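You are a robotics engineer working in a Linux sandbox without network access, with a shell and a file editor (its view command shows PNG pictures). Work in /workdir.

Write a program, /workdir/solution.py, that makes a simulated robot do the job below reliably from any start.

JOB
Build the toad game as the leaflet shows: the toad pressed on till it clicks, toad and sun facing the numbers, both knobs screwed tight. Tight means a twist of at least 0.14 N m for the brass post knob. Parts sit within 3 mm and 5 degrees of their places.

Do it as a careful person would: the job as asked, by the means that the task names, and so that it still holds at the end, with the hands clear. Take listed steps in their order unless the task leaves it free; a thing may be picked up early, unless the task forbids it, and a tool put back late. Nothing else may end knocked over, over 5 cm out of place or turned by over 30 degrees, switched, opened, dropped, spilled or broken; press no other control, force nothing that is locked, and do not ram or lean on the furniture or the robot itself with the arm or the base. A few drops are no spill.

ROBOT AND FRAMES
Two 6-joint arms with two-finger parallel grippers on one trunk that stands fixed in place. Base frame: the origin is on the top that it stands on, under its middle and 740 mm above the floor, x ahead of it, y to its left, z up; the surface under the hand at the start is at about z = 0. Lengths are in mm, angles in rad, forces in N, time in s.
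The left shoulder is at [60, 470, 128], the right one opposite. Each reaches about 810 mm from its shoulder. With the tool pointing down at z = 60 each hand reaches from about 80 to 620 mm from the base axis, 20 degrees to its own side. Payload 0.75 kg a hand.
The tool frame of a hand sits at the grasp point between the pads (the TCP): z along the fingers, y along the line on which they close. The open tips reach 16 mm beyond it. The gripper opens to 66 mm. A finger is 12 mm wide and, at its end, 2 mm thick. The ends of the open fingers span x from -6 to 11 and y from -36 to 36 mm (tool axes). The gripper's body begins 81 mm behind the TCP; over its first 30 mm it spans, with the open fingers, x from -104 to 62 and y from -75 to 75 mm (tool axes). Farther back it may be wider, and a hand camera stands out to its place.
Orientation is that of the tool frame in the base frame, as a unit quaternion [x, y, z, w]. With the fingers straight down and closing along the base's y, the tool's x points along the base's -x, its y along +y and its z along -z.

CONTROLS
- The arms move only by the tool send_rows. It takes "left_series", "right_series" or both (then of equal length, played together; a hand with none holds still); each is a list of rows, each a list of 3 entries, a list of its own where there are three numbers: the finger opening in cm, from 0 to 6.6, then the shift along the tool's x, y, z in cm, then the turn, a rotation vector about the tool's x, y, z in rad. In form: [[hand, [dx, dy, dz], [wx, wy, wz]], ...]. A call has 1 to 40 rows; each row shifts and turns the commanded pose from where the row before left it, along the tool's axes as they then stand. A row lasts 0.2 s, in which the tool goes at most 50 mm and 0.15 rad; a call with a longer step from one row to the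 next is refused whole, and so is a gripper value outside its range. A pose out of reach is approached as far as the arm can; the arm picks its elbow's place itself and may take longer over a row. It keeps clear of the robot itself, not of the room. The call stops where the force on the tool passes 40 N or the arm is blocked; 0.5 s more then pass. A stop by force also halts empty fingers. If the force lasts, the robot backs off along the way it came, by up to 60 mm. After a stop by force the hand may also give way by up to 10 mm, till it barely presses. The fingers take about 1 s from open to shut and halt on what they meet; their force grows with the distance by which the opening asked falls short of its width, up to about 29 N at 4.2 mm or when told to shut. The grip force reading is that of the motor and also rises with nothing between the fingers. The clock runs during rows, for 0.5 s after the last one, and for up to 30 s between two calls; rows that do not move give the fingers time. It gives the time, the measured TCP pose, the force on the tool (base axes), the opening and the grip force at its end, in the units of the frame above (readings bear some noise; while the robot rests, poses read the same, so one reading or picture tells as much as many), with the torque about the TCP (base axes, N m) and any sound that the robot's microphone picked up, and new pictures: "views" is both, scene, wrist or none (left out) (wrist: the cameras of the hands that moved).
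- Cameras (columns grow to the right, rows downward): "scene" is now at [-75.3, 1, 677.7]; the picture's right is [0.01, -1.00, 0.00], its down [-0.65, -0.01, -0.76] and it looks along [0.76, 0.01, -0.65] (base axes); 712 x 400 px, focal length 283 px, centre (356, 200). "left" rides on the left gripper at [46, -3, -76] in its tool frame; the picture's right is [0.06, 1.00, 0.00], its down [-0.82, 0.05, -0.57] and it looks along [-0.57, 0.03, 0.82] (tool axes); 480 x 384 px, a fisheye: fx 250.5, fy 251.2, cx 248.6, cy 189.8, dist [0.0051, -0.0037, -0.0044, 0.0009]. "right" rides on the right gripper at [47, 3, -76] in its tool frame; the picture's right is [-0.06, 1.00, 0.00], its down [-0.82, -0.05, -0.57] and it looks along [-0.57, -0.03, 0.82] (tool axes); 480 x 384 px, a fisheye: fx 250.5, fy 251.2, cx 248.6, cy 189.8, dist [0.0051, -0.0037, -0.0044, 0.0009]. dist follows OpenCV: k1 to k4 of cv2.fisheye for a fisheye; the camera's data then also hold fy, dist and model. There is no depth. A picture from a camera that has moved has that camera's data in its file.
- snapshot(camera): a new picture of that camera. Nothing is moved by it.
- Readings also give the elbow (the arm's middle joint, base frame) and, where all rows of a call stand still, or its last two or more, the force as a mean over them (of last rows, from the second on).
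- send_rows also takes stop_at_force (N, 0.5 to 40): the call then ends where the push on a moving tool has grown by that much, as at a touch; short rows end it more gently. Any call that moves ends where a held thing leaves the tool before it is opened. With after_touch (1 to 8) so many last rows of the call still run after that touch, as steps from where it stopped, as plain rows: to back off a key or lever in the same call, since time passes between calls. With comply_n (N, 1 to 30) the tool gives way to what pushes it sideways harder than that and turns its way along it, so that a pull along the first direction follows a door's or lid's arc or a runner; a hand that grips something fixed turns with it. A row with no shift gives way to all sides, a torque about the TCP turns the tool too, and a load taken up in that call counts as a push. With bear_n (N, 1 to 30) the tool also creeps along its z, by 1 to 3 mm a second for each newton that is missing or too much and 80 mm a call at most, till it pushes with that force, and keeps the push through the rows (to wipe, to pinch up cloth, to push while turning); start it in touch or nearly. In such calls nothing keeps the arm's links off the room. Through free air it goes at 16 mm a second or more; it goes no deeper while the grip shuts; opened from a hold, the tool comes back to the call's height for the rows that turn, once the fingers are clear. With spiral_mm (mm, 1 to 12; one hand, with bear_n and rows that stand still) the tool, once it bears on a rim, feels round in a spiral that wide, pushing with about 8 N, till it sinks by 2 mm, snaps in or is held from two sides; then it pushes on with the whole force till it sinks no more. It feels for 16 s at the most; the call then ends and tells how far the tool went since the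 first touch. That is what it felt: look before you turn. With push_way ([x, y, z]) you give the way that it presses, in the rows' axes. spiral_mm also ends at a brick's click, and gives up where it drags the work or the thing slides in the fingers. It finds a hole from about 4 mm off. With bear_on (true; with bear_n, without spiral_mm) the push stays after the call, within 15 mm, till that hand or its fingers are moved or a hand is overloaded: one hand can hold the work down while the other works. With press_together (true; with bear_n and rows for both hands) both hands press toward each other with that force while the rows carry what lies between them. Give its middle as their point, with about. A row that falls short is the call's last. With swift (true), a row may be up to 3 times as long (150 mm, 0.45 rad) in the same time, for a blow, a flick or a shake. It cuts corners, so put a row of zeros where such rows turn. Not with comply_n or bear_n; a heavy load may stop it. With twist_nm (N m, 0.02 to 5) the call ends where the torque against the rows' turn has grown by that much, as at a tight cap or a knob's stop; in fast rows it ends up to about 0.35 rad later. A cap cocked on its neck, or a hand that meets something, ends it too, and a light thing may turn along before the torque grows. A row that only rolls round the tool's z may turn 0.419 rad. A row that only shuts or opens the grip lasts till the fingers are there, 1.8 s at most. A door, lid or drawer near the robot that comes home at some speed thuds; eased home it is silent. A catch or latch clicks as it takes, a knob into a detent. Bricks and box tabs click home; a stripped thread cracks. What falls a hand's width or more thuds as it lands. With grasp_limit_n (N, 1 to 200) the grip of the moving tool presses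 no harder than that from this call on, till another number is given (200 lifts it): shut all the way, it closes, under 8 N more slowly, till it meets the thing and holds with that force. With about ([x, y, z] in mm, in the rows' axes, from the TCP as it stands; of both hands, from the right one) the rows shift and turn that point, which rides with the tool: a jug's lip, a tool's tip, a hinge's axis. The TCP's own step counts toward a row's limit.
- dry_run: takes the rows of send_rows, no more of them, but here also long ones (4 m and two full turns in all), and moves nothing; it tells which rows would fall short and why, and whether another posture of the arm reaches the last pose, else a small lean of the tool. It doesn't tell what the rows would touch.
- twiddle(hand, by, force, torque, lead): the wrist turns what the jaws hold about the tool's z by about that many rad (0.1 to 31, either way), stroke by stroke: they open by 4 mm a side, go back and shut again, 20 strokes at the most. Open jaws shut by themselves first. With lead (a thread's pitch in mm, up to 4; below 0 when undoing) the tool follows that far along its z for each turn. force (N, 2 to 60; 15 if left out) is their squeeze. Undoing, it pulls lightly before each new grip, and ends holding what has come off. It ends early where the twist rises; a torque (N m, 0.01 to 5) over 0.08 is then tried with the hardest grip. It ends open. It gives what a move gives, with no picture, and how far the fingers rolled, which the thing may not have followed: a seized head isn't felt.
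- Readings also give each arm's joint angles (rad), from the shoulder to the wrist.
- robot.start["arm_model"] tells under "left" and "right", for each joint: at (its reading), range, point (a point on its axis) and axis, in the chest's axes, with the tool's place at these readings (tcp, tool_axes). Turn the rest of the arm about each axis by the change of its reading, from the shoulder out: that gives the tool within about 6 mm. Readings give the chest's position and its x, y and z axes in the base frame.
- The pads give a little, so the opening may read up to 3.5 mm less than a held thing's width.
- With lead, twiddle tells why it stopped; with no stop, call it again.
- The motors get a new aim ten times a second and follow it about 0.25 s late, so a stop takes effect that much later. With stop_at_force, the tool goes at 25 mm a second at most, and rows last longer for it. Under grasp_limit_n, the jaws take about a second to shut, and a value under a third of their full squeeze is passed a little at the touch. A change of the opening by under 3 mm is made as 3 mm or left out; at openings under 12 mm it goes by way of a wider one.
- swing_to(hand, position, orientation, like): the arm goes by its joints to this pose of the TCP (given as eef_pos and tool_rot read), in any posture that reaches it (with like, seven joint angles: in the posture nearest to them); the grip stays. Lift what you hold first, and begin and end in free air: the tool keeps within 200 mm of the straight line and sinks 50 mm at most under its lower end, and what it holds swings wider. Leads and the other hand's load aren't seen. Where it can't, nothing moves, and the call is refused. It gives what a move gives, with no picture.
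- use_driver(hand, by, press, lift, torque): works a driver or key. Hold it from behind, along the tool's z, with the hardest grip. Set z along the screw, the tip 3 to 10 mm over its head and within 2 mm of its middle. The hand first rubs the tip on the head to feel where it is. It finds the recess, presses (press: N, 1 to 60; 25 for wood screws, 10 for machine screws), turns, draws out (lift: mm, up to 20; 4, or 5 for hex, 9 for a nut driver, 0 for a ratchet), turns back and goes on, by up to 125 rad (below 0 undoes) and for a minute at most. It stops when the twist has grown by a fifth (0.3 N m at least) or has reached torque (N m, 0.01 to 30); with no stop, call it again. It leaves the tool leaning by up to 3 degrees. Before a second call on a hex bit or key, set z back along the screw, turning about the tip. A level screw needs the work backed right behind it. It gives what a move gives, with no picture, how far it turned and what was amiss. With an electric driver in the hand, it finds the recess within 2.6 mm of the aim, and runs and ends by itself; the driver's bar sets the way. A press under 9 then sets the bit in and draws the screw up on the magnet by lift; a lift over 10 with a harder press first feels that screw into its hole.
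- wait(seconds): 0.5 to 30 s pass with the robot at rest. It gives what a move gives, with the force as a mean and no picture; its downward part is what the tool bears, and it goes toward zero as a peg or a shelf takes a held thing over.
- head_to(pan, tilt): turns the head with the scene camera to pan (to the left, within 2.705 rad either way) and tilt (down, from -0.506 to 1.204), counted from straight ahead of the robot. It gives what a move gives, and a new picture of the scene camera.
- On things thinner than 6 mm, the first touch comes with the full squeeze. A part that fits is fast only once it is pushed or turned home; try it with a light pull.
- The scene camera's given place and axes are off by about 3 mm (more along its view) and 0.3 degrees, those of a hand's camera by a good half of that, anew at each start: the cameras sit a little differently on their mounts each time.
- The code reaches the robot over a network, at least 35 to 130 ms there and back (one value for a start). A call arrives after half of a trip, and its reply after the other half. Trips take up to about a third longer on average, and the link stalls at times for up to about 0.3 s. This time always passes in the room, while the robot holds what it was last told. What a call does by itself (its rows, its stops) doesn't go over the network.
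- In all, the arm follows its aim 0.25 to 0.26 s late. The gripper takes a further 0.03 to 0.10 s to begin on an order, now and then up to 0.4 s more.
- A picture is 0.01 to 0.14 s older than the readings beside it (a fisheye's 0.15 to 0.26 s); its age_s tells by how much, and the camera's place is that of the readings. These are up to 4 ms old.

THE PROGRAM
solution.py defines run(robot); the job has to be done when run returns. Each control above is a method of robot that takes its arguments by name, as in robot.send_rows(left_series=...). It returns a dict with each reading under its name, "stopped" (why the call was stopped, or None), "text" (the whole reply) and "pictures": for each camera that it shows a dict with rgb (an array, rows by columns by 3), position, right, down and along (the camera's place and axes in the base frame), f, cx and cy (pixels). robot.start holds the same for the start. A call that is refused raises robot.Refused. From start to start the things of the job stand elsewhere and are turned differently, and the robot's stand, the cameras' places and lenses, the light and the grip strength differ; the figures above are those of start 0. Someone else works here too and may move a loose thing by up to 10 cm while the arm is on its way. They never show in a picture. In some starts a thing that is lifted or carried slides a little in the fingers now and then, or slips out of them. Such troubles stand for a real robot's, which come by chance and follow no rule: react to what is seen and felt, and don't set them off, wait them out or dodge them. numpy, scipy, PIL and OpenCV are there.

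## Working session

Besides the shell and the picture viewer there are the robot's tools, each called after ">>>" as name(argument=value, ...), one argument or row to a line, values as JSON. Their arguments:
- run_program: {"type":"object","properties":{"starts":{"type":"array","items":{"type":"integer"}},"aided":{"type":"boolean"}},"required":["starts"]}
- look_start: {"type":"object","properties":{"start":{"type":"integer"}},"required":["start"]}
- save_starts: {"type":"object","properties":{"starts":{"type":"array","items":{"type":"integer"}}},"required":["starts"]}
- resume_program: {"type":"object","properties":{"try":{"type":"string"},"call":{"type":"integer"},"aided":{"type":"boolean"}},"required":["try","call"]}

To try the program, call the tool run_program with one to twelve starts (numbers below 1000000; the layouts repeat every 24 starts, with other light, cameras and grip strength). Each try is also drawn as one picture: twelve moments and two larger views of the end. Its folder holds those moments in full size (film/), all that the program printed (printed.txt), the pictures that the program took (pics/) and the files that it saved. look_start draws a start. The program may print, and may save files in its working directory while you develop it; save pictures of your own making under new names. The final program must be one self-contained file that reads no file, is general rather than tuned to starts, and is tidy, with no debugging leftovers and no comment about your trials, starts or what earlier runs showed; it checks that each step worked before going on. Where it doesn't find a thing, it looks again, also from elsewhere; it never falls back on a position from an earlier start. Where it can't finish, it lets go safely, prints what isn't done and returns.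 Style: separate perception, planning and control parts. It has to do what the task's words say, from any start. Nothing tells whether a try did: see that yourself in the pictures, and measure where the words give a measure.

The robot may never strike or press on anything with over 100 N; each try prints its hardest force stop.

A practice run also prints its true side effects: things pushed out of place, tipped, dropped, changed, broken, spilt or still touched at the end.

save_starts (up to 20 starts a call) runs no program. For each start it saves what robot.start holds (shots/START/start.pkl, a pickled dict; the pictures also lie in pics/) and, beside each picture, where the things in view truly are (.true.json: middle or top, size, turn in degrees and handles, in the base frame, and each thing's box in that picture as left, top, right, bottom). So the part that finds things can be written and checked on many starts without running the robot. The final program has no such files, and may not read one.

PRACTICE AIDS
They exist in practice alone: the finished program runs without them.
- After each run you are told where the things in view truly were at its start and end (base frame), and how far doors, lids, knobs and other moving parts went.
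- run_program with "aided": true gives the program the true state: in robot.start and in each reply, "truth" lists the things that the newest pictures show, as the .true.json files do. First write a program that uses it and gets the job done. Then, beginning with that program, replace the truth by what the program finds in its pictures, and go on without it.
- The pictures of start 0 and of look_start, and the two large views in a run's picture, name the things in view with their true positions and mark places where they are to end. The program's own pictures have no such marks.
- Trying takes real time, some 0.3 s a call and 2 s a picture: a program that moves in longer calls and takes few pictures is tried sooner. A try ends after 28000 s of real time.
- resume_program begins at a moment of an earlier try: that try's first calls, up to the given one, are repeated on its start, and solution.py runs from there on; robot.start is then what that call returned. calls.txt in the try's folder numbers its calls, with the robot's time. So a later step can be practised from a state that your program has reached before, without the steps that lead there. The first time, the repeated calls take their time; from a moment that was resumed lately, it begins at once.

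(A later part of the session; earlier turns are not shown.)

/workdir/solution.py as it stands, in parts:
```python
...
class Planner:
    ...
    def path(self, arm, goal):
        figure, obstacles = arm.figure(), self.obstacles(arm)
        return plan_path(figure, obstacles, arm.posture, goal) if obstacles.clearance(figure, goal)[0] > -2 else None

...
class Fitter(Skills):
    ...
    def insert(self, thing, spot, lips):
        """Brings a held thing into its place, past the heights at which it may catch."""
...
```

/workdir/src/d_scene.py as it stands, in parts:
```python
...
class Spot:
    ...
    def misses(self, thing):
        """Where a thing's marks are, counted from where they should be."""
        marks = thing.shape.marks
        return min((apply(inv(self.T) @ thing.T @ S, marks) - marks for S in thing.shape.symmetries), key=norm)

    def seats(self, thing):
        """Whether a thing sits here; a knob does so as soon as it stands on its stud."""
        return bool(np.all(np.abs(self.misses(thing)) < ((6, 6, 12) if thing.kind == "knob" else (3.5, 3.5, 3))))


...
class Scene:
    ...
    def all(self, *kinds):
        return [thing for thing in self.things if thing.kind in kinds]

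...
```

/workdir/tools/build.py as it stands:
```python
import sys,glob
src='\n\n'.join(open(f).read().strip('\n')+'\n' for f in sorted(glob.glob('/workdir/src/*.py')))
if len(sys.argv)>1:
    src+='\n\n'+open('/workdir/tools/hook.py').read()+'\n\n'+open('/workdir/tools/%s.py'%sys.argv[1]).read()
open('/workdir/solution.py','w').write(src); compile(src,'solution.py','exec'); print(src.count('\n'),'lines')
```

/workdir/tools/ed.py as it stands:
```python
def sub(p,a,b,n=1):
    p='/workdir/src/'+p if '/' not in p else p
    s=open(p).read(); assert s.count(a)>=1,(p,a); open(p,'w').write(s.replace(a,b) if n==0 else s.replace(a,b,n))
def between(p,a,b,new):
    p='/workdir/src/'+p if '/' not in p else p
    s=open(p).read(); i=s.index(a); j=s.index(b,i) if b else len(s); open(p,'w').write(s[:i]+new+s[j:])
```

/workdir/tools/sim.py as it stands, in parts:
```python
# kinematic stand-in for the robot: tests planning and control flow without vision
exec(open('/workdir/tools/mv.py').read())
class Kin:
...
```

```bash
cd /workdir; grep -h "lowered" runs/051_start160/log.txt runs/050_start153/log.txt runs/051_start154/log.txt | cut -c1-120; cat src/b_models.py | sed -n 95,206p
```

```text
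[114 293 359] lowered (-0.04 -0.21 -0.85 | 0.22 0.10 0.20) [ 0.5 -0.8  1.4]
[129 305 377] lowered (-0.02 0.26 -0.08 | -0.09 0.07 0.00) [ 1.  -0.8  2.9]
[146 319 397] lowered (0.34 0.02 -0.27 | -0.02 0.07 0.01) [ 1.  -0.5  2.3]
[155 326 406] lowered (-0.61 0.08 -2.08 | -0.10 0.21 0.15) [-2.3  1.3  7.8]
[196 384 481] lowered (0.46 -1.14 -0.86 | -0.20 0.22 0.03) [ 1.1 -1.7  2.9]
[214 398 506] lowered (-0.08 -0.31 0.52 | -0.31 0.03 0.13) [ 1.8 -2.4  2.3]
[229 411 529] lowered (0.46 0.27 -1.56 | -0.11 0.10 -0.05) [-0.1 -0.2  1.4]
[238 418 543] lowered (0.79 -0.21 -2.61 | -0.24 -0.08 0.27) [-0.6  0.5  6.4]
[284 487 637] lowered (0.72 -0.59 -0.43 | 0.13 0.33 -0.19) [ 6.7  8.4 -1.1]
[298 498 657] lowered (-2.09 0.42 2.79 | 0.14 -0.23 -0.13) [2.3 2.9 1.4]
[326 522 702] lowered (2.24 0.28 -3.49 | 0.14 0.07 -0.18) [ 6.7  7.5 -1.8]
[352 543 742] lowered (2.04 0.21 -2.62 | -0.14 0.25 0.29) [0.2 0.  0. ]
[372 560 773] lowered (4.36 0.64 -4.66 | 0.19 0.60 0.48) [ 0.9 -0.3  7.3]
[422 602 844] lowered (0.59 -0.66 -1.65 | -0.11 0.14 -0.15) [-3.4 -4.2 -0.2]
[448 624 880] lowered (0.45 0.18 -1.76 | 0.01 0.00 0.15) [1.8 2.2 0.5]
[455 630 891] lowered (2.57 0.24 -2.80 | -0.08 0.46 0.13) [0.9 0.7 5.5]
[490 698 990] lowered (1.06 0.91 -2.95 | -0.29 -0.08 0.09) [ 0.  -1.4  4.1]
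[516 736 1032] lowered (-0.20 0.92 -3.25 | 0.04 -0.33 0.25) [0.  0.1 8.6]
[590 838 1141] lowered (-2.47 0.62 -3.10 | 0.04 -0.28 -0.09) [ 5.1 12.1  0. ]
[610 854 1161] lowered (-4.00 -1.75 -1.83 | 0.10 -0.44 0.31) [ 4.8 11.1  1.2]
[663 898 1237] lowered (-3.45 0.80 -6.35 | -0.51 -0.37 0.12) [-3.5 -8.6  2.3]
[684 924 1295] lowered (-0.89 -0.85 -1.24 | -0.24 -0.01 -0.16) [-1.8 -3.3  1.7]
[725 984 1398] lowered (0.46 -0.26 -0.89 | -0.12 0.21 0.02) [0.5 0.2 0.6]
[732 989 1413] lowered (1.25 0.20 -4.59 | -0.27 0.14 0.03) [-3.3  4.1  3.7]
[789 1078 1534] lowered (1.93 1.18 -2.03 | -0.19 -0.10 -0.08) [ 1.7 -0.2  4.1]
[831 1142 1607] lowered (-0.08 -0.71 -0.67 | 0.22 0.20 -0.06) [ 0.5 -1.   1.7]
[840 1150 1618] lowered (2.20 0.09 -2.56 | 0.14 0.37 0.05) [0.7 0.7 7.3]
[882 1206 1702] lowered (-0.36 -0.34 -1.30 | 0.06 -0.11 -0.02) [ 0.9 -0.6  1.8]
[889 1211 1716] lowered (0.05 -0.52 -2.18 | -0.16 0.13 0.17) [ 7.6 -4.3  1.7]
[947 1284 1827] lowered (0.86 -0.32 -1.88 | -0.09 0.17 -0.01) [ 9.6 -9.1  1.9]
[962 1296 1849] lowered (1.35 -1.21 -4.61 | 0.16 0.61 -0.18) [ 8.3 -7.9  1.4]
[982 1313 1874] lowered (-0.15 -0.43 1.38 | 0.08 -0.02 -0.29) [ 4.6 -4.   5.7]
[989 1318 1886] lowered (1.70 -0.04 -3.23 | 0.20 0.06 0.08) [-4.4  5.1  0.7]
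[1034 1373 1950] lowered (-0.78 -0.01 -1.23 | 0.06 0.02 0.23) [ 2.4 -1.8  1.8]
[1046 1382 1968] lowered (0.72 0.10 -2.18 | 0.42 -0.03 0.22) [1.6 0.7 7.1]
[1100 1456 2060] lowered (0.24 -0.44 -1.80 | 0.18 0.20 -0.17) [ 0.3 -0.5  3.1]
[1112 1466 2075] lowered (0.67 -0.07 -2.65 | -0.22 0.22 -0.10) [ 1.6 -0.3  3.8]
[1177 1567 2197] lowered (1.24 -0.13 -2.76 | 0.21 0.16 0.26) [6.7 9.6 2.2]
[1190 1577 2219] lowered (0.91 -0.27 -2.04 | 0.22 -0.05 -0.19) [2.4 3.3 6.9]
[1232 1655 2332] lowered (0.40 0.84 -2.49 | 0.01 -0.02 0.27) [ 2.5 -2.8  3.5]
[1239 1660 2346] lowered (0.00 0.33 -4.32 | -0.04 -0.22 0.23) [ 3.6 -2.6  5.5]
[1382 1866 2688] lowered (-0.45 0.01 -6.41 | -0.13 -0.41 0.29) [3.5 6.2 5.3]
[1397 1878 2724] lowered (0.40 0.21 -2.73 | 0.32 -0.30 -0.17) [-2.1 -3.   5.6]
[1407 1886 2753] lowered (-0.18 0.36 -5.06 | -0.09 0.12 -0.24) [2.8 4.1 5.3]
[118 301 354] lowered (0.34 -0.99 -1.60 | 0.16 -0.14 -0.23) [ 0.8 -1.2  1.8]
[136 316 374] lowered (-0.41 -0.27 -1.49 | 0.13 -0.22 -0.22) [ 0.2 -0.6  2.3]
[161 338 403] lowered (0.02 -0.38 -1.64 | 0.04 -0.26 -0.06) [0.7 1.1 2. ]
[170 346 413] lowered (-0.11 -0.41 -2.67 | 0.21 -0.25 0.22) [ 1.4 -0.2  8.6]
[224 421 518] lowered (0.47 -0.11 -0.71 | -0.02 0.24 0.04) [ 2.  -2.3  1.5]
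[240 434 537] lowered (-0.40 -0.62 -0.29 | 0.06 0.02 -0.30) [ 1.4 -1.6  1.6]
[265 456 569] lowered (-0.41 -0.35 -1.65 | -0.03 0.02 -0.12) [-0.6  0.1  2.2]
[274 463 582] lowered (0.35 0.14 -2.13 | -0.03 -0.15 0.14) [ 0.  -0.9  8.5]
[325 538 668] lowered (0.51 -0.63 0.37 | 0.02 0.01 0.12) [-0.9  0.3  0. ]
[339 550 687] lowered (1.15 0.26 -1.26 | -0.03 -0.03 0.17) [ 7.   8.9 -1.7]
[346 556 696] lowered (2.08 0.35 -2.61 | -0.37 0.15 0.26) [1.5 0.7 6.1]
[381 621 780] lowered (1.93 0.37 -1.93 | -0.27 -0.17 0.02) [-0.2 -0.3  5.3]
[412 677 839] lowered (1.08 -0.57 -5.41 | 0.35 0.47 -0.08) [-2.9  2.2 18.9]
[446 741 933] lowered (1.97 -0.93 -3.17 | -0.08 0.24 -0.09) [-2.  -2.5  5.5]
[487 829 1086] lowered (-0.11 -0.08 -2.73 | -0.04 0.11 0.22) [ 1.1 -0.8  6.2]
[495 836 1098] lowered (0.53 -0.61 -4.19 | 0.23 -0.27 0.04) [ 6.1 -6.8 -0.4]
[543 912 1199] lowered (0.09 -0.11 -0.28 | -0.51 -0.48 0.26) [-4.6 -4.6  0. ]
[593 998 1295] lowered (-0.80 0.49 -1.99 | -0.25 -0.30 0.10) [-1.3  1.   1. ]
[602 1006 1306] lowered (-1.54 0.18 -2.39 | -0.20 -0.08 0.12) [ 2.3 -0.2  9.9]
[647 1069 1387] lowered (-0.64 0.28 -0.43 | 0.11 0.11 -0.10) [ 0.6 -1.6  1.4]
[654 1075 1399] lowered (1.12 0.43 -2.21 | 0.17 0.13 -0.09) [ 5.8 -3.8  2.2]
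[700 1138 1480] lowered (0.68 -0.72 -0.68 | 0.10 -0.11 -0.02) [ 9.4 -8.9  1.1]
[707 1144 1490] lowered (1.19 -1.19 -2.95 | 0.03 0.47 0.19) [ 1.  -0.6  4.9]
[773 1234 1584] lowered (-1.11 -0.22 1.33 | 0.03 -0.23 -0.08) [ 0.3 -1.7  2.5]
[785 1244 1600] lowered (1.35 -0.34 -2.98 | 0.00 0.01 0.41) [ 1.8 -0.8 10.7]
[830 1304 1670] lowered (0.03 0.75 -0.96 | -0.04 0.35 0.27) [ 1.  -0.4  2.7]
[842 1314 1687] lowered (-0.19 0.22 -2.31 | -0.13 0.20 0.23) [-2.5  1.   6.9]
[902 1414 1801] lowered (0.10 -0.85 -1.71 | 0.16 0.24 0.01) [7.6 9.3 2.2]
[915 1425 1822] lowered (1.28 -0.18 -2.30 | -0.03 0.01 0.25) [1.2 1.1 4.3]
[956 1502 1938] lowered (0.08 -0.18 -5.29 | 0.22 -0.45 -0.25) [2.1 0.  6.9]
[972 1516 1967] lowered (-0.28 -0.28 -2.23 | -0.09 0.05 -0.01) [ 0.2 -0.5 11.6]
[978 1521 1980] lowered (-0.28 -0.15 -3.24 | -0.16 -0.38 0.30) [-3.   1.6  6.8]
[1121 1728 2267] lowered (0.09 -0.12 -3.23 | 0.04 -0.21 0.38) [ 1.3  1.6 12. ]
[1128 1734 2281] lowered (-0.13 0.16 -4.91 | -0.12 -0.61 -0.21) [3.4 7.4 3.7]
[121 298 372] lowered (0.70 1.37 1.29 | -0.59 0.21 -0.07) [-1.5  1.1  1.6]
[140 313 393] lowered (0.38 0.64 -0.46 | 0.04 0.12 -0.16) [ 1.5 -1.1  1.9]
[155 325 411] lowered (0.62 0.37 -0.83 | -0.03 0.13 0.07) [-0.6 -0.5  1.5]
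[164 331 421] lowered (0.36 -0.07 -2.91 | 0.21 -0.16 -0.08) [-1.5  1.5  4.9]
[214 397 510] lowered (-0.48 -0.46 -0.64 | 0.14 -0.15 0.41) [ 1.4 -1.   2. ]
[228 408 530] lowered (-0.37 -0.21 -0.90 | 0.24 -0.14 -0.05) [-0.2 -0.3  2.4]
[254 427 564] lowered (-0.66 -0.19 -0.45 | 0.18 -0.13 0.13) [ 0.8 -0.8  2.2]
[263 434 575] lowered (0.33 0.46 -2.68 | 0.07 0.11 0.06) [ 1.2 -3.9 11.7]
[315 500 674] lowered (0.40 0.14 -1.24 | 0.18 -0.19 0.24) [1.9 1.2 0.8]
[334 515 702] lowered (-0.05 -0.67 -0.57 | -0.12 0.03 0.14) [-0.2 -0.2  1.1]
[340 520 713] lowered (2.12 0.60 -2.15 | 0.02 0.39 -0.05) [2.4 0.8 7.1]
[374 577 810] lowered (1.40 -0.46 -2.08 | 0.11 0.28 0.39) [-3.1 -3.7  3.7]
[403 621 868] lowered (3.79 -0.92 -5.60 | -0.19 0.05 0.68) [-6.8  2.3 22.5]
[460 695 975] lowered (1.37 0.23 -2.50 | 0.10 -0.20 0.20) [ 2.6  6.2 -1.9]
[468 701 989] lowered (2.49 0.39 -3.83 | 0.11 0.52 -0.14) [-1.4 -2.1  4.3]
[518 777 1079] lowered (-1.95 0.34 -2.46 | 0.20 -0.39 -0.25) [-0.8 -1.1  6.5]
[560 834 1138] lowered (0.64 0.58 -1.70 | -0.03 -0.15 0.23) [ 7.1 -7.1  0.2]
[569 840 1148] lowered (1.10 0.25 -3.31 | 0.34 0.42 0.18) [ 1.8 -1.6  7.1]
[626 924 1275] lowered (0.11 0.05 -0.94 | 0.01 -0.14 0.10) [ 0.9 -0.5  2.3]
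[633 929 1289] lowered (1.21 0.26 -1.93 | 0.04 0.02 -0.00) [ 5.8 -3.5  1.4]
[682 991 1397] lowered (-2.26 1.03 -4.02 | -0.29 -0.51 -0.05) [-4.1  4.3  4.1]
[710 1013 1449] lowered (-3.86 0.91 -4.64 | -0.18 -0.41 -0.16) [-2.   4.   4.2]
[725 1025 1478] lowered (1.53 0.06 0.81 | 0.23 -0.05 0.06) [ 3.6 -3.2  2.9]
[732 1030 1492] lowered (-0.31 0.31 -1.19 | 0.43 -0.15 -0.09) [ 9.3 -7.7  0.4]
[822 1212 1729] lowered (-0.27 0.40 -1.92 | 0.17 0.21 -0.09) [0.1 0.  1.1]
[835 1221 1747] lowered (0.22 -0.26 -2.45 | 0.27 0.20 0.13) [-0.4  0.6  7.3]
[879 1275 1826] lowered (1.11 -0.10 -2.82 | -0.15 0.07 0.24) [ 5.  -4.2  0.8]
[892 1284 1846] lowered (0.50 -0.14 -2.92 | 0.01 -0.06 -0.11) [ 1.7 -2.1  9.6]
[957 1380 1966] lowered (-0.32 -0.22 -0.06 | 0.16 -0.38 0.21) [ 0.2 -0.2  1.7]
[969 1389 1988] lowered (0.73 -0.21 -2.72 | 0.03 -0.04 0.10) [ 0.5  2.7 10.9]
[1020 1479 2112] lowered (0.14 0.39 -0.76 | 0.13 0.42 0.19) [ 2.5 -4.2  0. ]
[1032 1488 2128] lowered (-0.82 0.27 -2.72 | 0.22 -0.06 0.01) [ 2.1 -3.   1.8]
[1085 1582 2259] lowered (-0.31 -0.12 -2.91 | 0.02 -0.35 0.21) [-1.5 -0.2  1.6]
[1093 1588 2274] lowered (-0.39 0.16 -4.13 | 0.37 -0.33 -0.04) [4.1 7.2 3.7]
    outer, inner = outline(0), outline(3)
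    solids = [Solid([(x, y, z) for x, y in inner for z in (0, TRAY_Z)], "grey", edges=False)]
    for k in range(len(outer)):
        solids.append(Solid([(*rim[j], z) for rim in (outer, inner) for j in (k - 1, k) for z in (0, RIM_Z)], "grey"))
    return Shape(solids + extras, 4.0)


def leaflet_shape():
    panel = shift(0, -92, 2) @ turn(EX, -29.6 * DEG)
    solids = [box((-210, 210), (-96, 96), (0, 1.5), "paper"), box((-210, 210), (-1, 1), (0, 302), "paper", place=panel)]
    for side in SIGNS:
        strut = [(126 * side + t, y, z) for t in SIGNS for y, z in ((-88, 1.5), (84, 1.5), (28, 208))]
        solids.append(Solid(apply(inv(panel), strut), "paper", panel))
    return Shape(solids, 6.0)


def finger_solids(opening):
    """Both fingers in the tool frame."""
    def inner(z):
        return 0.089 * (16 - z)

    ends = ((-1.6, 16, 1.85), (8.3, 16, 1.85), (22.8, -56, 26.5), (-26, -56, 16))
    blade = [(x, inner(z) + t, z) for x, z, thickness in ends for t in (0, thickness)]
    lobe = [(17.5 + x, inner(z - 51) + t, z - 51) for x, z in ring(9.3, 12) for t in (0, 18)]
    root = [(x, y, z) for x in (-19, 18) for z in (-80, -58) for y in (inner(z), 25)]
    return [Solid(np.add(corners, (0, opening / 2, 0)) * (1, side, 1), "dark", edges=corners is blade)
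            for corners in (blade, lobe, root) for side in SIGNS]


@functools.cache
def hand_shape(opening):
    body = [((-22, 28), (-72, 72), (-112, -80)), ((-30, 24), (-30, 30), (-225, -112)), ((-104, -30), (-23, 23), (-148, -104))]
    return Shape(finger_solids(opening) + [box(*ranges, "dark", edges=False) for ranges in body], 3.0)


SUN = lathe([(18.5, 3), (18.5, 3.05)], "yellow", shift(z=57.5) @ turn(EX, math.pi / 2))
LUGS = [box((54 * a, 66 * a), (y + 3.6 * b, y + 9.6 * b), (TRAY_Z, 19), "pale")
        for ys in RACKS.values() for y in ys for a in SIGNS for b in SIGNS]
BARS = [box((30 * side, 40 * side), (-25, 125), (TRAY_Z, DECK_REST_Z), "pale") for side in SIGNS]
SHAPES = {
    "cabinet": cabinet_shape(), "deck": deck_shape(), "toad": toad_shape(), "wheel": wheel_shape(),
    "bridge": bridge_shape(), "knob": knob_shape(), "leaflet": leaflet_shape(),
    "divider": board_shape(153.6, (0.6, 46), "pale"), "side board": board_shape(185, (1.5, 39.2), "red", (50, 14)),
    "sun board": board_shape(232, (0.7, 39.6), "cream", (72, 66), [SUN]),
    "board tray": tray_shape(LUGS), "deck tray": tray_shape(BARS),
}
SHAPES["full board tray"] = tray_shape([Solid(solid.corners, solid.colour, shift(0, y, TRAY_Z)) for kind, ys in RACKS.items()
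                                        for y in ys for solid in SHAPES[kind].solids if solid is not SUN])

# The leaflet's steps in their order: the part, what it goes on, its places there, and the heights over them at which it may catch.
Step = collections.namedtuple("Step", "kind base places lips")
STEPS = [
    Step("divider", "cabinet", [flat(35 * side, 0, math.pi / 2, FLOOR_Z) for side in SIGNS], (48, 40, 20)),
    Step("deck", "cabinet", [shift(z=LEDGE_Z)], (48, 8)),
    Step("toad", "deck", [shift(0, 30, 8)], (12,)),
    Step("wheel", "deck", [shift(0, -45, 14.8)], (19,)),
    Step("bridge", "deck", [shift(70 * side, -45, 8) for side in SIGNS], (9,)),
    Step("sun board", "cabinet", [shift(0, 99.1, WALL_Z)], (40,)),
    Step("side board", "cabinet", [flat(122 * side, 0, math.pi / 2, WALL_Z) for side in SIGNS], (40,)),
    Step("knob", "cabinet", [shift(124.6 * side, 101, POST_Z) for side in SIGNS], (12,)),
]

UPPER_ARM_SHAPE = Shape([box((-24, 24), (-24, 24), (0, 300), "dark", edges=False), box((-30, 90), (-42, 42), (265, 335), "dark", edges=False)], 30)
FOREARM_SHAPE = Shape([box((-half, half), (-half, half), zs, "dark", edges=False) for half, zs in ((38, (0, 80)), (24, (80, 190)), (38, (190, 330)))], 30)
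OPEN, PAD = 66.0, np.array([3.0, 0.0, 8.0])
UPPER_ARM, FOREARM, HAND = (60.0, 0.0, 300.0), 300.0, 199.7
JOINT_AXES = (EZ, EY, EY, EZ, EY, EZ)
JOINT_LOW = np.array([-2.9, -1.7, 0.6, -2.9, 0.2, -2.92])
JOINT_HIGH = np.array([2.9, 1.15, 2.95, 2.9, 2.1, 2.92])
JOINT_WEIGHT = np.array([550.0, 500.0, 400.0, 200.0, 220.0, 110.0])


class Linkage:
    """The kinematics of one arm; all methods take stacks of joint vectors or poses too."""

    def __init__(self, shoulder):
        self.shoulder = np.asarray(shoulder, float)
        mirror = -np.sign(shoulder[1])
        self.signs = np.array([mirror, 1, 1, mirror, 1, mirror])
        self.lengths = [pose(position=p) for p in (shoulder, 0 * EZ, UPPER_ARM, FOREARM * EZ, 0 * EZ, 0 * EZ)]

    def frames(self, q):
        T, frames = np.eye(4), []
        for k, axis in enumerate(JOINT_AXES):
            T = T @ self.lengths[k] @ turn(axis, self.signs[k] * q[..., k])
            frames.append(T)
        return frames + [T @ shift(z=HAND)]

    def tool(self, q):
        return self.frames(q)[-1]

    @staticmethod
    def outreach(q):
        """How far the wrist stands out from the shoulder's upright axis."""
        return UPPER_ARM[0] * np.cos(q[..., 1]) + UPPER_ARM[2] * np.sin(q[..., 1]) + FOREARM * np.sin(q[..., 1] + q[..., 2])

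    def joints(self, T, limited=True):
        """The elbow-up joint angles for tool poses; nan where there are none."""
        R = T[..., :3, :3]
        wrist = T[..., :3, 3] - HAND * R[..., 2] - self.shoulder
        upper, knee = norm(UPPER_ARM), math.atan2(UPPER_ARM[0], UPPER_ARM[2])
        cosine = (np.sum(wrist ** 2, axis=-1) - upper ** 2 - FOREARM ** 2) / (2 * upper * FOREARM)
        bend = np.arccos(np.clip(cosine, -1, 1))
        heading = np.arctan2(wrist[..., 1], wrist[..., 0])
        lean = (np.arctan2(np.hypot(wrist[..., 0], wrist[..., 1]), wrist[..., 2])
                - np.arctan2(FOREARM * np.sin(bend), upper + FOREARM * np.cos(bend)))
        M = (turn(EY, -lean - bend) @ turn(EZ, -heading))[..., :3, :3] @ R
        q = self.signs * np.stack([heading, lean - knee, bend + knee, np.arctan2(M[..., 1, 2], M[..., 0, 2]),
                                   np.arccos(np.clip(M[..., 2, 2], -1, 1)), np.arctan2(M[..., 2, 1], -M[..., 2, 0])], axis=-1)
        if limited:
            q[np.any((q < JOINT_LOW) | (q > JOINT_HIGH), axis=-1)] = np.nan
        return q
```

```bash
cd /workdir; for r in runs/0[3-5]*; do [ -f $r/log.txt ] && { n=$(grep -c "ROUTE toad" $r/log.txt); [ $n -gt 0 ] && { echo "== $r"; grep -h "ROUTE toad\|INSERTED toad\|Trouble: the toad" $r/log.txt | cut -c1-130; }; }; done
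```

```text
== runs/037_start115
[351 598 788] ROUTE toad right fit 5.0 pad[ 0  0 14] lean30 w45 (394.5 -36.0 66.0 | 0.0 -0.0 91.4) None
[365 618 815] ROUTE toad right fit 2.7 pad[ 1 -2 17] lean29 w41 (394.3 -34.7 66.0 | 0.0 0.0 91.1) None
[396 667 896] INSERTED toad x 1.0..1.1 y -0.4..-0.3 z 1.9..2.4
== runs/037_start97
[415 603 848] ROUTE toad right fit 3.2 pad[ 0  0 14] lean10 w45 (407.3 -48.0 66.0 | 0.0 -0.0 88.1) None
[429 620 868] ROUTE toad right fit 3.4 pad[ 0  1 10] lean12 w41 (404.4 -49.3 66.0 | 0.0 0.0 89.6) None
[465 665 949] INSERTED toad x 1.1..1.2 y -0.8..-0.7 z 1.6..2.2
== runs/039_start100
[320 553 767] ROUTE toad right fit 8.6 pad[ 0  0 14] lean40 w45 (410.5 55.8 66.0 | -0.0 -0.0 89.2) None
[334 571 789] ROUTE toad right fit 7.0 pad[ 0  3 14] lean39 w42 (409.9 55.5 66.0 | -0.0 0.0 88.7) None
[363 614 873] INSERTED toad x 0.5..0.6 y -0.6..-0.5 z 0.5..1.5
== runs/039_start106
[356 552 793] ROUTE toad right fit 7.9 pad[ 0  0 14] lean30 w45 (395.8 59.0 66.0 | -0.0 -0.0 92.1) None
[370 569 816] ROUTE toad right fit 5.0 pad[ 0  0 14] lean31 w43 (394.2 59.8 66.0 | 0.0 -0.0 92.1) None
[400 609 897] INSERTED toad x -0.9..-0.7 y -0.2..0.0 z -0.9..-0.2
== runs/043_start124
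[339 593 693] ROUTE toad right fit 8.5 pad[ 0  0 14] lean30 w45 (406.5 59.6 66.0 | 0.0 -0.0 90.3) None
[353 612 713] ROUTE toad right fit 7.1 pad[ 1  1 12] lean31 w41 (405.0 59.3 66.0 | 0.0 0.0 91.9) None
[390 659 791] INSERTED toad x -0.7..-0.2 y -0.7..-0.3 z -0.2..0.9
== runs/044_start122
[457 757 963] ROUTE toad right fit 4.9 pad[ 0  0 14] lean20 w45 (442.0 -39.7 66.0 | 0.0 -0.0 89.9) None
[461 768 970] PRINT Trouble: the toad is not where it was.
[469 786 996] ROUTE toad right fit 3.4 pad[ 0  0 14] lean20 w45 (442.4 -37.1 66.1 | -0.0 0.1 89.8) None
[482 806 1015] ROUTE toad right fit 3.1 pad[ 0 -1 12] lean22 w42 (443.1 -37.8 66.0 | 0.0 -0.0 88.2) None
[577 913 1187] INSERTED toad x 0.3..0.5 y -0.1..-0.0 z 1.4..1.5
== runs/044_start129
[389 645 819] ROUTE toad right rest 15.3 pad[ 0  0 14] lean40 w45 (432.5 0.0 66.0 | 0.0 0.0 90.0) None
[403 666 840] ROUTE toad right rest 14.7 pad[ 1 -1 14] lean40 w42 (422.5 42.5 66.0 | 0.0 0.0 180.0) None
[417 702 886] ROUTE toad left fit 6.2 pad[ 0  0 14] lean10 w45 (399.1 75.6 66.3 | -0.0 -0.0 93.1) None
[433 726 908] ROUTE toad left fit 6.1 pad[ 0  0 14] lean10 w45 (400.2 76.2 66.0 | -0.0 -0.0 93.6) None
[448 741 923] ROUTE toad left fit 5.9 pad[ 0  0 14] lean10 w45 (400.6 76.6 66.0 | -0.0 -0.0 93.5) None
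[466 760 940] ROUTE toad left fit 6.0 pad[ 0  0 14] lean10 w45 (399.9 76.3 66.0 | 0.0 -0.0 93.5) None
== runs/050_start153
[417 683 848] ROUTE toad right rest 15.1 pad[ 0  0 14] lean40 w45 (427.5 0.0 66.0 | 0.0 0.0 90.0) None
[431 705 871] ROUTE toad right rest 14.2 pad[ 1 -1 16] lean40 w42 (430.0 22.5 66.0 | 0.0 0.0 180.0) None
[449 745 940] ROUTE toad left fit 5.3 pad[ 0  0 14] lean10 w45 (394.3 76.5 66.2 | -0.0 0.1 92.7) None
[464 767 968] ROUTE toad left fit 4.0 pad[ 0 -1 13] lean11 w42 (397.8 76.9 66.2 | 0.0 -0.1 92.5) None
[495 836 1098] INSERTED toad x -0.7..-0.7 y -0.2..-0.2 z 1.5..1.9
== runs/051_start154
[408 625 874] ROUTE toad right fit 7.0 pad[ 0  0 14] lean30 w45 (397.9 56.4 66.0 | 0.0 -0.0 92.7) None
[423 645 896] ROUTE toad right fit 5.0 pad[ 1  1 14] lean30 w42 (398.1 56.4 66.0 | 0.0 -0.0 93.6) None
[468 701 989] INSERTED toad x -0.3..-0.1 y -0.5..-0.3 z 1.9..2.4
== runs/051_start160
[521 741 1037] ROUTE toad right fit 9.4 pad[ 0  0 14] lean30 w45 (399.4 75.7 66.0 | 0.0 -0.0 90.2) None
[525 748 1042] PRINT Trouble: the toad is not where it was.
[533 764 1061] ROUTE toad right fit 10.2 pad[ 0  0 14] lean30 w45 (397.3 77.4 66.1 | 0.0 0.1 90.3) None
[548 786 1080] ROUTE toad right fit 4.8 pad[ 0 -1 13] lean31 w48 (398.1 74.9 66.0 | -0.0 -0.0 89.5) None
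[668 902 1249] PRINT Trouble: the toad sits askew in the hand.
[672 906 1259] ROUTE toad right rest 15.0 pad[ 0 -4 12] lean39 w48 (427.5 110.0 66.0 | 0.0 0.0 135.0) None
[687 928 1301] ROUTE toad left fit 2.4 pad[ 0  0 14] lean0 w45 (400.0 74.7 66.1 | 0.1 -0.1 90.1) None
[700 947 1328] ROUTE toad left fit 2.7 pad[ 0  0 10] lean0 w42 (397.3 74.4 66.2 | -0.0 -0.1 90.5) None
[732 989 1413] INSERTED toad x -0.2..-0.2 y -1.2..-1.2 z 2.0..2.3
[738 994 1422] PRINT Trouble: the toad does not sit in its place.
```

```bash
cd /workdir; cat src/f_planner.py; sed -n 1,95p src/b_models.py
```

```text
def edge_information(view, item):
    """What a view would tell of an item's pose: 6 x 6, for shifts and for turns times its radius."""
    index, extent = view.edges(item)
    shape = item.shape
    sight = shape.point[index] - apply(inv(item.T), view.T[:3, 3])
    across = unit(np.cross(shape.direction[index], sight))
    rows = np.c_[across, np.cross(shape.point[index] - shape.centre, across) / shape.radius]
    rows *= view.picture.focal[0] / np.linalg.norm(sight, axis=1)[:, None]
    return rows.T @ (rows * extent[:, None]) / 10


POST_OPENING, POST_RISE, BACK_OFF, LIFT = 44.0, 55.0, 50.0, 25.0
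# How far a hand that holds a thing otherwise than planned may seem to reach into what it sets it on.
GRAZE = 2.5


def glide(A, B, swing=None, spacing=12.0):
    """Upright poses from A to B; the yaw changes by `swing`, or else the short way."""
    swing = wrap(yaw_of(B) - yaw_of(A)) if swing is None else swing
    count = math.ceil(max(norm(B[:2, 3] - A[:2, 3]), 170 * abs(swing)) / spacing) + 1
    poses = turn(EZ, yaw_of(A) + np.linspace(0, swing, count))
    poses[:, :2, 3] = np.linspace(A[:2, 3], B[:2, 3], count)
    return poses


def leading(flags):
    """How many of the flags along the last axis are true before the first false one."""
    return np.cumprod(flags, axis=-1).sum(-1)


class Planner:
    """Chooses postures, paths and grasps for the arms among the things of the scene."""
    GAZE, PULL_COST = 17 * DEG, 3.0

    def __init__(self, scene, arms):
        self.scene, self.arms, self.random = scene, arms, np.random.default_rng(0)

    def other(self, arm):
        return self.arms[arm is self.arms[0]]

    def obstacles(self, arm=None, without=(), later=()):
        """What stands on the table; with an arm, also the other arm and its load, now and in later postures."""
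        placed = [(thing.shape, thing.T) for thing in self.scene.things if not thing.held and thing not in without]
        if arm is None:
            return Obstacles(placed)
        other = self.other(arm)
        figure = other.figure(without)
        return Obstacles(placed, np.vstack([np.c_[figure.centres(q), figure.radii] for q in (other.posture, *later)]))

    def path(self, arm, goal):
        figure, obstacles = arm.figure(), self.obstacles(arm)
        return plan_path(figure, obstacles, arm.posture, goal) if obstacles.clearance(figure, goal)[0] > -2 else None

    def elbow_room(self, arm, poses):
        """The least free space between the arms when one has its tool at some poses."""
        other, postures = self.other(arm), np.array([arm.posture_for(T) for T in poses])
        mine, theirs = arm.figure(), other.figure()
        return min(np.min(cdist(centres, theirs.centres(other.posture)) - theirs.radii - mine.radii[:, None]) for centres in mine.centres(postures))

    def rise(self, arm):
        """By how much a hand has to go straight up for what it holds to be clear."""
        heights, obstacles = span(LIFT, 85, 5), self.obstacles()
        load = apply(arm.load.T, shape_balls(arm.load.shape)[:, :3])
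        gaps = obstacles.gaps(load + heights[:, None, None] * EZ, 0.0).min(1)
        return heights[np.argmax(np.minimum(gaps, 7))]

    def roll_room(self, arm, thing, opening):
        """How far a hand that is round a thing can turn back, and on, about its own axis."""
        angles = arm.linkage.signs[5] * np.outer((-1, 1), span(0.1, 5.6, 0.1)).ravel()
        postures = arm.posture_for(moved(arm.T, 12 * EZ)) + np.outer(angles, np.eye(6)[5])
        free = self.obstacles(arm, [thing]).clearance(Figure(arm.linkage, opening), postures) > 6
        return 0.1 * np.maximum(leading((free & (np.sign(angles) * postures[:, 5] < 2.65)).reshape(2, -1)), 1)

    def has_room(self, arm, T):
        """Whether an arm gets to a pose without touching anything but with its load."""
        posture = arm.posture_for(T)
        within = np.all((posture > JOINT_LOW - 0.05) & (posture < JOINT_HIGH + 0.05))
        return within and self.obstacles().clearance(Figure(arm.linkage, arm.opening), posture)[0] > -2 * GRAZE

    def gazes(self, arm, target, distances, lowest_deg, later=()):
        """Postures, clear of everything, in which the hand's camera has a point in the open part of its picture."""
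        cameras = combos(pose(position=target), turns(EZ, 24), turns(EY, 13, 90 + lowest_deg, 180), turns(EZ, 30),
                         slide(-EZ, distances), turn(EX, -self.GAZE))
        postures = arm.linkage.joints(cameras @ inv(arm.mount.T))
        postures = postures[np.isfinite(postures).all(1) & (np.abs(postures[:, 3]) < 1.5)]
        postures = postures[self.random.permutation(len(postures))[:500]]
        return postures[self.obstacles(arm, later=later).clearance(arm.figure(), postures) > 22]

    def viewpoint(self, arm, things, distances, lowest_deg, unlike=(), known=0.0, tries=30):
        """The posture from which the arm's camera tells most of some things, with a bonus for differing from others."""
        postures = self.gazes(arm, np.mean([thing.middle for thing in things], axis=0), distances, lowest_deg)
        if not len(postures):
            return None
        costs = joint_distance(postures, arm.posture) / 500
        if len(unlike):
            costs = -np.min([np.linalg.norm(postures - q, axis=1) for q in unlike], axis=0) * 3
        order = np.argsort(costs[:4 * tries])[:tries]
        items = self.scene.things + self.other(arm).items()

        def gain(posture):
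            view = View(arm.picture, [Link(arm.linkage.tool(posture)), arm.mount], items, arm.blind())
            return np.mean([np.linalg.slogdet(np.eye(6) + known + edge_information(view, thing))[1] for thing in things]) / 2

        return postures[max(order, key=lambda k: gain(postures[k]) - costs[k])]

    def watch_post(self, arm, thing, target, views, later=()):
        """The posture, on another side of a point than earlier views, from which the arm's camera adds most to them about a thing."""
        near = 85 + thing.shape.radius * 0.7
        choices = (self.gazes(arm, target, near + np.add(extra, (0, 30, 70)), 15, later) for extra in (0, 90, 180))
        postures = next((choice for choice in choices if len(choice) > 3), None)
        if postures is None:
            return None
        sides = unit(apply(arm.linkage.tool(postures), [arm.mount.T[:3, 3]])[:, 0] - target)
        likeness = np.max([sides @ unit(view.T[:3, 3] - target) for view in views], axis=0)
        postures = postures[likeness <= max(math.cos(30 * DEG), np.sort(likeness)[:8].max())]
        postures = postures[np.argsort(joint_distance(postures[:150], arm.posture))[:50]]
        known = sum(edge_information(view, thing) for view in views)
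        items = self.scene.things + self.other(arm).items()

        def gain(posture):
            view = View(arm.picture, [Link(arm.linkage.tool(posture)), arm.mount], items, arm.blind())
            blur = np.trace(np.linalg.inv(np.eye(6) + known + edge_information(view, thing)))
            return -math.log(blur) - joint_distance(posture, arm.posture) / 700

        return max(postures, key=gain)

    def outlook(self, arm, points):
        """The posture from which the arm's camera sees most of many points of the ground."""
        postures = self.gazes(arm, points.mean(0), (210, 260, 310), 50)[:24]
        items = self.scene.things + self.other(arm).items()

        def seen(posture):
            view = View(arm.picture, [Link(arm.linkage.tool(posture)), arm.mount], items, arm.blind())
            return np.mean(view.shows_well(points)) - joint_distance(posture, arm.posture) / 8000

        return max(postures, key=seen, default=None)

    def press_post(self, toad):
        """The arm, and the tool's pose on the toad, with which the fingertips best press on its back."""
        tools = pinches(shift(z=44), (90, 270), (-30, -20, 20, 30)) @ shift(z=-7)
        tools, obstacles, options = tools[tools[:, 1, 2] < 0], self.obstacles(without=[toad]), []
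        for arm in self.arms:
            postures = arm.linkage.joints(np.array([toad.T @ shift(z=height) @ tools for height in (0, 35)]))
            usable = np.isfinite(postures).all(axis=(0, 2)) & (obstacles.clearance(Figure(arm.linkage, 24), postures[0]) > 4)
            costs = strain(postures).max(0) + joint_distance(postures[0], arm.posture) / 200
            options += [(cost, arm, tool) for cost, tool in zip(costs[usable], tools[usable])]
        if not options:
            raise Trouble("no hand gets at the toad's back")
        return min(options, key=lambda option: option[0])[1:]

    def free_spot(self, arm):
        """A near spot of the bare table, with room all round, on which an arm can set its load down."""
        shape, obstacles = arm.load.shape, self.obstacles(arm)
        laid = shape.laid(pose(arm.load.T[:3, :3])[None])[0]
        poses = combos(grid_poses(*TABLE, 25), flat(0, 0, yaw_of(laid)) if tilt_of(laid) < 10 * DEG else laid)
        postures = arm.linkage.joints(moved(poses, 12 * EZ) @ inv(arm.load.in_hand))
        room = obstacles.gaps(apply(poses, shape_balls(shape)[:, :3]), 0.0, table=-np.inf).min(1)
        merits = room + 5 * np.minimum(obstacles.clearance(arm.figure(), postures), 11) - joint_distance(postures, arm.posture) / 100 - strain(postures)
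        return Spot(None, poses[np.argmax(np.nan_to_num(merits, nan=-np.inf))])

    def work_site(self):
        """Where the arms reach all of the cabinet: between the trays, its back to the robot, as near as there is room."""
        y = np.mean([tray.T[1, 3] for tray in self.scene.all("board tray", "deck tray")])
        poses = np.array([flat(x, y, math.pi / 2) for x in span(430, 470, 5)])
        return poses[np.argmax(np.r_[self.crowding(poses[:-1]) <= 12, True])]

    def crowding(self, poses):
        """For poses of the cabinet: how far it would push into the trays, and three times that for other things."""
        worst = np.zeros(len(poses))
        for thing in self.scene.things:
            if thing.kind != "cabinet" and thing.carrier is None:
                tray = thing.kind in FURNITURE
                points = apply(thing.T, shape_balls(thing.shape)[:, :3] if thing.kind in SMALL else thing.shape.point[::3])
                points = points[(points[:, 2] < STUD_Z) & (np.abs(points[:, 1] - poses[0, 1, 3]) < 300)]
                if len(points):
                    inside = np.min(SHAPES["cabinet"].high[:2] - np.abs(apply(inv(poses), points)[..., :2]), axis=2).max(1)
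                    worst += np.maximum(inside + 2, 0) if tray else 3 * np.maximum(inside + 8, 0)
        return worst

    def cabinet_tracks(self, goal):
        """Tracks along which the cabinet may slide to a goal: to a spot with room, round there, and on; by their cost."""
        start, options = self.scene.one("cabinet").T, []
        short = wrap(yaw_of(goal) - yaw_of(start))
        swings = (short, short - math.copysign(2 * math.pi, short))[:1 + (abs(short) > 140 * DEG)]
        for swing, spot in itertools.product(swings, [start, goal, *grid_poses((0, 120), (-45, 45), 15) @ goal]):
            first, last = (flat(*spot[:2, 3], yaw_of(T)) for T in (start, goal))
            track = np.vstack([glide(start, first), glide(first, last, swing)[1:], glide(last, goal)[1:]])
            options.append((self.crowding(track[::2]).max() + 0.25 * len(track) + 0.03 * spot[0, 3], track))
        return sorted(options, key=lambda option: option[0])

    def post_grips(self, track):
        """Grips on two posts, one for each arm, with which the cabinet can go farthest along a track; and how far."""
        cabinet, choices = self.scene.one("cabinet"), []
        grips = pinches([shift(*post, POST_Z - 20) for post in POSTS], (0, 90, 180, 270), (0, 20, -20, 35, -35))
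        carried = [thing for thing in self.scene.things if cabinet.link in thing.chain]
        others, own = self.obstacles(without=carried), Obstacles([(thing.shape, track[0] @ inv(cabinet.T) @ thing.T) for thing in carried])
        for arm in self.arms:
            figure, tools = Figure(arm.linkage, POST_OPENING), track[None] @ grips[:, None]
            postures, above = (arm.linkage.joints(moved(tools, height * EZ)) for height in (0, POST_RISE))
            steady = np.abs(np.diff(postures, axis=1, prepend=postures[:, :1])).max(2) < 0.35
            steady[:, 0] &= np.minimum(own.clearance(figure, postures[:, 0]), own.clearance(figure, above[:, 0])) > 3
            counts = leading(steady & np.isfinite(above).all(2))
            counts = [leading(others.clearance(figure, q[:count]) > 6) for q, count in zip(postures, counts)]
            choices.append([(count, grip, figure.centres(q[:count]), figure.radii) for count, grip, q in zip(counts, grips, postures) if count > 1])
        best, most = (0, None), 0
        pairs = sorted(itertools.product(*choices), key=lambda pair: -min(pair[0][0], pair[1][0]))
        for (count_a, grip_a, balls_a, radii), (count_b, grip_b, balls_b, _) in pairs:
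            lean = 0.5 * (grip_a[2, 2] + grip_b[2, 2] + 2) / (1 - math.cos(20 * DEG))
            if min(count_a, count_b) - lean > most and norm(grip_a[:2, 3] - grip_b[:2, 3]) > 100:
                count = leading([np.min(cdist(a, b) - radii - radii[:, None]) > 12 for a, b in zip(balls_a, balls_b)])
                if count - lean > most:
                    best, most = (count, (grip_a, grip_b)), count - lean
        return best

    def pulls_along(self, track):
        """The pulls, each a stretch and its grips, that take the cabinet along a track; None if it would get stuck."""
        count, grips = self.post_grips(track)
        if count == len(track):
            return [(track, grips)]
        later = self.pulls_along(track[count - 1:]) if count > 3 else None
        return later and [(track[:count], grips), *later]

    def next_pull(self, goal):
        """The first pull on the cabinet's best way to a goal."""
        best, least = None, math.inf
        for cost, track in self.cabinet_tracks(goal):
            if cost + self.PULL_COST * (best is not None and len(best) - 1) > least:
                break
            pulls = self.pulls_along(track)
            if pulls and cost + self.PULL_COST * len(pulls) < least:
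                best, least = pulls, cost + self.PULL_COST * len(pulls)
        if best is None:
            raise Trouble("there is no way to slide the cabinet to its place")
        return best[0]
# =============================================================================
# MODELS: each thing stands on z = 0 of its own frame; the game's front is -y
# =============================================================================
SIGNS = (1, -1)
HALF_TURN = turn(EZ, math.pi)
FLOOR_Z, LEDGE_Z, WALL_Z, POST_Z, STUD_Z = 10.0, 58.0, 66.0, 106.0, 117.0
TRAY_Z, RIM_Z, DECK_REST_Z, WHEEL_HUB_Z = 5.0, 12.0, 23.0, 10.8
POSTS = [np.array([122.0 * a, 98.0 * b]) for a in SIGNS for b in SIGNS]
RACKS = {"sun board": (122,), "side board": (76, 30), "divider": (-16, -62)}


def cabinet_shape():
    def wood(xs, ys, zs, side=1):
        return box(np.multiply(xs, side), ys, zs, "wood")

    solids = [wood((-100, 100), (-78, 78), (0, FLOOR_Z)), wood((-134, 134), (86.2, 110), (0, WALL_Z)),
              wood((-110.2, 110.2), (78, 86.2), (0, LEDGE_Z)), wood((-110.2, 110.2), (-110, -78), (0, 30)),
              wood((-110.2, 110.2), (-110, -86.2), (LEDGE_Z, WALL_Z))]
    upper = (WALL_Z, POST_Z)
    for side in SIGNS:
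        solids += [wood(*ranges, side) for ranges in (
            ((110.2, 134), (-110, 86.2), (0, WALL_Z)), ((100, 110.2), (-86.2, 78), (0, LEDGE_Z)),
            ((110.2, 118.5), (86.2, 95.6), upper), ((125.5, 134), (86.2, 94), upper),
            ((117, 134), (94, 110), upper), ((110.2, 117), (102.6, 110), upper),
            ((110.2, 118.5), (-94, -86.2), upper), ((125.5, 134), (-94, -86.2), upper), ((110.2, 134), (-110, -94), upper))]
        for rib in ((26, 30.6), (39.6, 44)):
            solids += [wood(rib, (68.4, 78), (FLOOR_Z, 50), side), wood(rib, (-78, -68.4), (FLOOR_Z, 30), side)]
        solids.append(lathe([(2.8, POST_Z), (2.8, STUD_Z - 1.5), (1.8, STUD_Z - 0.5)], "brass", shift(124.6 * side, 101), sides=12))
    return Shape(solids, 2.5)


def deck_shape():
    peg = [(a * half, 30 + b * half, z) for a in SIGNS for b in SIGNS for half, z in ((7, 8), (7, 18.2), (5.7, 19.8))]
    solids = [box((-109, 109), (-85, 85), (0, 8), "green"), Solid(peg, "brass")]
    for side in SIGNS:
        solids += [lathe([(2.9, 8), (2.9, 15.8), (1.9, 17)], "brass", shift(x * side, -45), sides=12) for x in (44, 96)]
        xs = (21.5 * side, 25.5 * side)
        solids.append(box(xs, (-54, -36), (8, 23.2), "brass"))
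        prong = ((3.1, 23.2), (9, 23.2), (9, 33.8), (5.9, 33.8), (3.1, 28.5))
        solids += [Solid([(x, y * half - 45, z) for x in xs for y, z in prong], "brass") for half in SIGNS]
    holes = [(70 * a, 45 * b, 15.8, 0, 8) for a in SIGNS for b in SIGNS] + [(0, -45, 17.7, 0, 8)]
    return Shape(solids, 2.0, holes)


def board_shape(length, heights, colour, dome=None, prints=()):
    """A board as it shows, which is a little less than its size, for its edges are rounded."""
    solids, height = [box((-length / 2, length / 2), (-3, 3), heights, colour), *prints], heights[1]
    for angles in np.linspace(0, math.pi / 2, 13)[np.add.outer((0, 4, 8), range(5))] if dome else ():
        outline = [(side * dome[0] * math.cos(a), height + dome[1] * math.sin(a)) for a in angles for side in SIGNS]
        solids.append(prism(outline, (-3, 3), colour))
    return Shape(solids, 2.0, symmetries=() if prints else [HALF_TURN])


def toad_shape():
    def lump(radii, centre, pitch_deg=0, colour="brass"):
        return ellipsoid(radii, colour, shift(*centre) @ turn(EX, pitch_deg * DEG))

    solids = [lathe([(22.6, 0), (22.6, 15.7)], "brass", sides=32), lump((17.4, 21.6, 13.6), (0, 3.1, 28.9), -34),
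              lump((15.6, 12.7, 5.8), (0, -15, 47.2), -29), lump((14.4, 9.1, 4.8), (0, -19.8, 33.9), 19),
              lump((12, 8.9, 4.9), (0, -17, 41.4), colour="dark")]
    for side in SIGNS:
        solids += [lump((5.9, 12.2, 6.4), (16.9 * side, 7, 19.9)), lump((4.5, 4.5, 10.4), (11.7 * side, -12.8, 22)),
                   lump((4.3, 3.9, 4.2), (9.7 * side, -10.7, 52.2))]
    return Shape(solids, 2.0)


def wheel_shape():
    hub = shift(z=WHEEL_HUB_Z)
    solids = [lathe([(2.2, -31), (2.2, 31)], "chrome", hub @ turn(EY, math.pi / 2), sides=12)]
    solids += [box((-18.9, 18.9), (-13.9, 13.9), (-1.4, 1.4), "yellow", place=hub @ turn(EX, side * math.pi / 4)) for side in SIGNS]
    rolls = combos(hub, turns(EX, 90), inv(hub), turns(EZ, 180))
    return Shape(solids, 1.5, symmetries=rolls[1:], marks=[(24 * side, 0, WHEEL_HUB_Z) for side in SIGNS])


def bridge_shape():
    solids = [lathe([(7.35, 0), (7.35, 12.8)], "chrome", shift(26 * side), sides=16) for side in SIGNS]
    angles = np.linspace(0, math.pi, 17)
    for a, b in zip(angles, angles[1:]):
        outline = [((27.6 + k) * math.cos(t), 12.1 + (22.9 + k) * math.sin(t)) for t in (a, b) for k in (-1.6, 1.6)]
        solids.append(prism(outline, (-5.9, 5.9), "chrome"))
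    return Shape(solids, 1.5, symmetries=[HALF_TURN])


def knob_shape():
    dome = [(12.6 * math.cos(a), 12.1 + 6.6 * math.sin(a)) for a in np.linspace(0, 1.35, 5)]
    solids = [lathe([(12.9, 2.5), (12.9, 12.1)], "brass"), lathe(dome, "brass"), lathe([(9.4, 0), (9.4, 2.5)], "brass")]
    return Shape(solids, 1.5, symmetries=turns(EZ, 15)[1:], marks=[(0, 0, 0), (0, 0, 9)])


def tray_shape(extras):
    def outline(inset):
        return [(a * 116 + (14 - inset) * math.cos(t), b * 136 + (14 - inset) * math.sin(t))
                for k, (a, b) in enumerate(((1, 1), (-1, 1), (-1, -1), (1, -1))) for t in (k + np.linspace(0, 1, 3)) * math.pi / 2]

    outer, inner = outline(0), outline(3)
```

```bash
cd /workdir; cp -r src /tmp/src_bak9; python3 - <<'E'
import sys; sys.path.insert(0,'/workdir/tools')
from ed import *
sub('d_scene.py','''        """Whether a thing sits here; a knob does so as soon as it stands on its stud."""
        return bool(np.all(np.abs(self.misses(thing)) < ((6, 6, 12) if thing.kind == "knob" else (3.5, 3.5, 3))))''','''        """Whether a thing sits here; the toad and a knob do so before they are made fast."""
        return bool(np.all(np.abs(self.misses(thing)) < {"knob": (6, 6, 12), "toad": (3.5, 3.5, 4.5)}.get(thing.kind, (3.5, 3.5, 3))))''')
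E
python3 tools/build.py x_full; wc solution.py; timeout 550 python3 tools/sim.py 18 2>&1 | tail -5; cat tools/dev.py | head -150
```

```text
2975 lines
  2975  17661 157445 solution.py
18 [430.  40.] pull15/c0 divi:L divi:L deck:R knob:R knob:L toad:R whee:R brid:L brid:L sun :L side:L side:L side:Rh knob:L room3.0 knob:R | calls 728 pics 208 t 1113 cpu 46 
import sys,pickle,time
from kin import *
np.set_printoptions(suppress=True,precision=2,linewidth=200)
def pose(r,h): return np.array(r[h+'_eef_pos']),Rot.from_quat(r[h+'_tool_rot']).as_matrix()
def rv(R): return Rot.from_matrix(R).as_rotvec()
def mat(v): return Rot.from_rotvec(v).as_matrix()
class Dev:
    def __init__(s,robot):
        s.r=robot; s.last=robot.start; s.log=[]; s.grip={'left':6.6,'right':6.6}
        s.cmd={h:pose(robot.start,h) for h in SH}
    def note(s,r):
        if 't' in r: s.last=r
        return r
    def swing(s,h,p,R):
        q=ik(h,np.array(p,float),R)
        if q is None: print('no ik',h,np.round(p)); return None
        try: r=s.r.swing_to(hand=h,position=list(map(float,p)),orientation=Rot.from_matrix(R).as_quat().tolist(),like=np.insert(q,2,0).tolist())
        except s.r.Refused as e: print('refused',e); return None
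        s.cmd[h]=(np.array(p,float),R)
        return s.note(r)
    def snap(s,c,tag=''):
        r=s.r.snapshot(camera=c); pic=r['pictures'][c]
        s.log.append(dict(cam=c,tag=tag,pic=pic,truth=r.get('truth'),state={k:v for k,v in s.last.items() if k not in('pictures','text','truth')}))
        return pic
    def rows(s,h,rows,**k):
        return s.note(s.r.send_rows(**{h+'_series':rows},**k))
    def save(s): pickle.dump(s.log,open('log.pkl','wb'))
    def view(s,h,cam,tg,tag='',zmin=130,pitch=-0.15,rolls=(0,20,-20,45,-45,70,-70,90,-90,120,-120,150,-150,180),tz=-0.2):
        for roll in np.radians(rolls):
            p,R=look_pose(h,np.array(cam,float),tg,roll,pitch)
            q=ik(h,p,R,0.08)
            if q is not None and p[2]>zmin and R[2,2]<tz:
                if s.swing(h,p,R): return s.snap(h,tag)
                return None
        print('none',h,cam)
    def goto(s,h,p,R,step=20.,astep=0.1,grip=None,**k):
        p0,R0=s.cmd[h]; p=np.array(p,float)
        if grip is not None: s.grip[h]=grip
        w=rv(R0.T@R); n=int(max(1,np.ceil(np.linalg.norm(p-p0)/step),np.ceil(np.linalg.norm(w)/astep)))
        rows=[[s.grip[h],((R0@mat(w*i/n)).T@(p-p0)/n/10).tolist(),(w/n).tolist()] for i in range(n)]
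        for i in range(0,n,40): r=s.rows(h,rows[i:i+40],**k)
        s.cmd[h]=(p,R)
        return r
    def hand(s,h,g,n=1,**k):
        s.grip[h]=g
        return s.rows(h,[[g,[0,0,0],[0,0,0]]]*n,**k)
    def show(s,tag,h):
        r=s.last; p,R=pose(r,h); print(tag,h,p,'err',p-s.cmd[h][0],np.degrees(rv(R@s.cmd[h][1].T)),'F',r[h+'_force'],'w',r[h+'_grip_width'],r[h+'_grip_force'],r['t'],r['stopped'])
```

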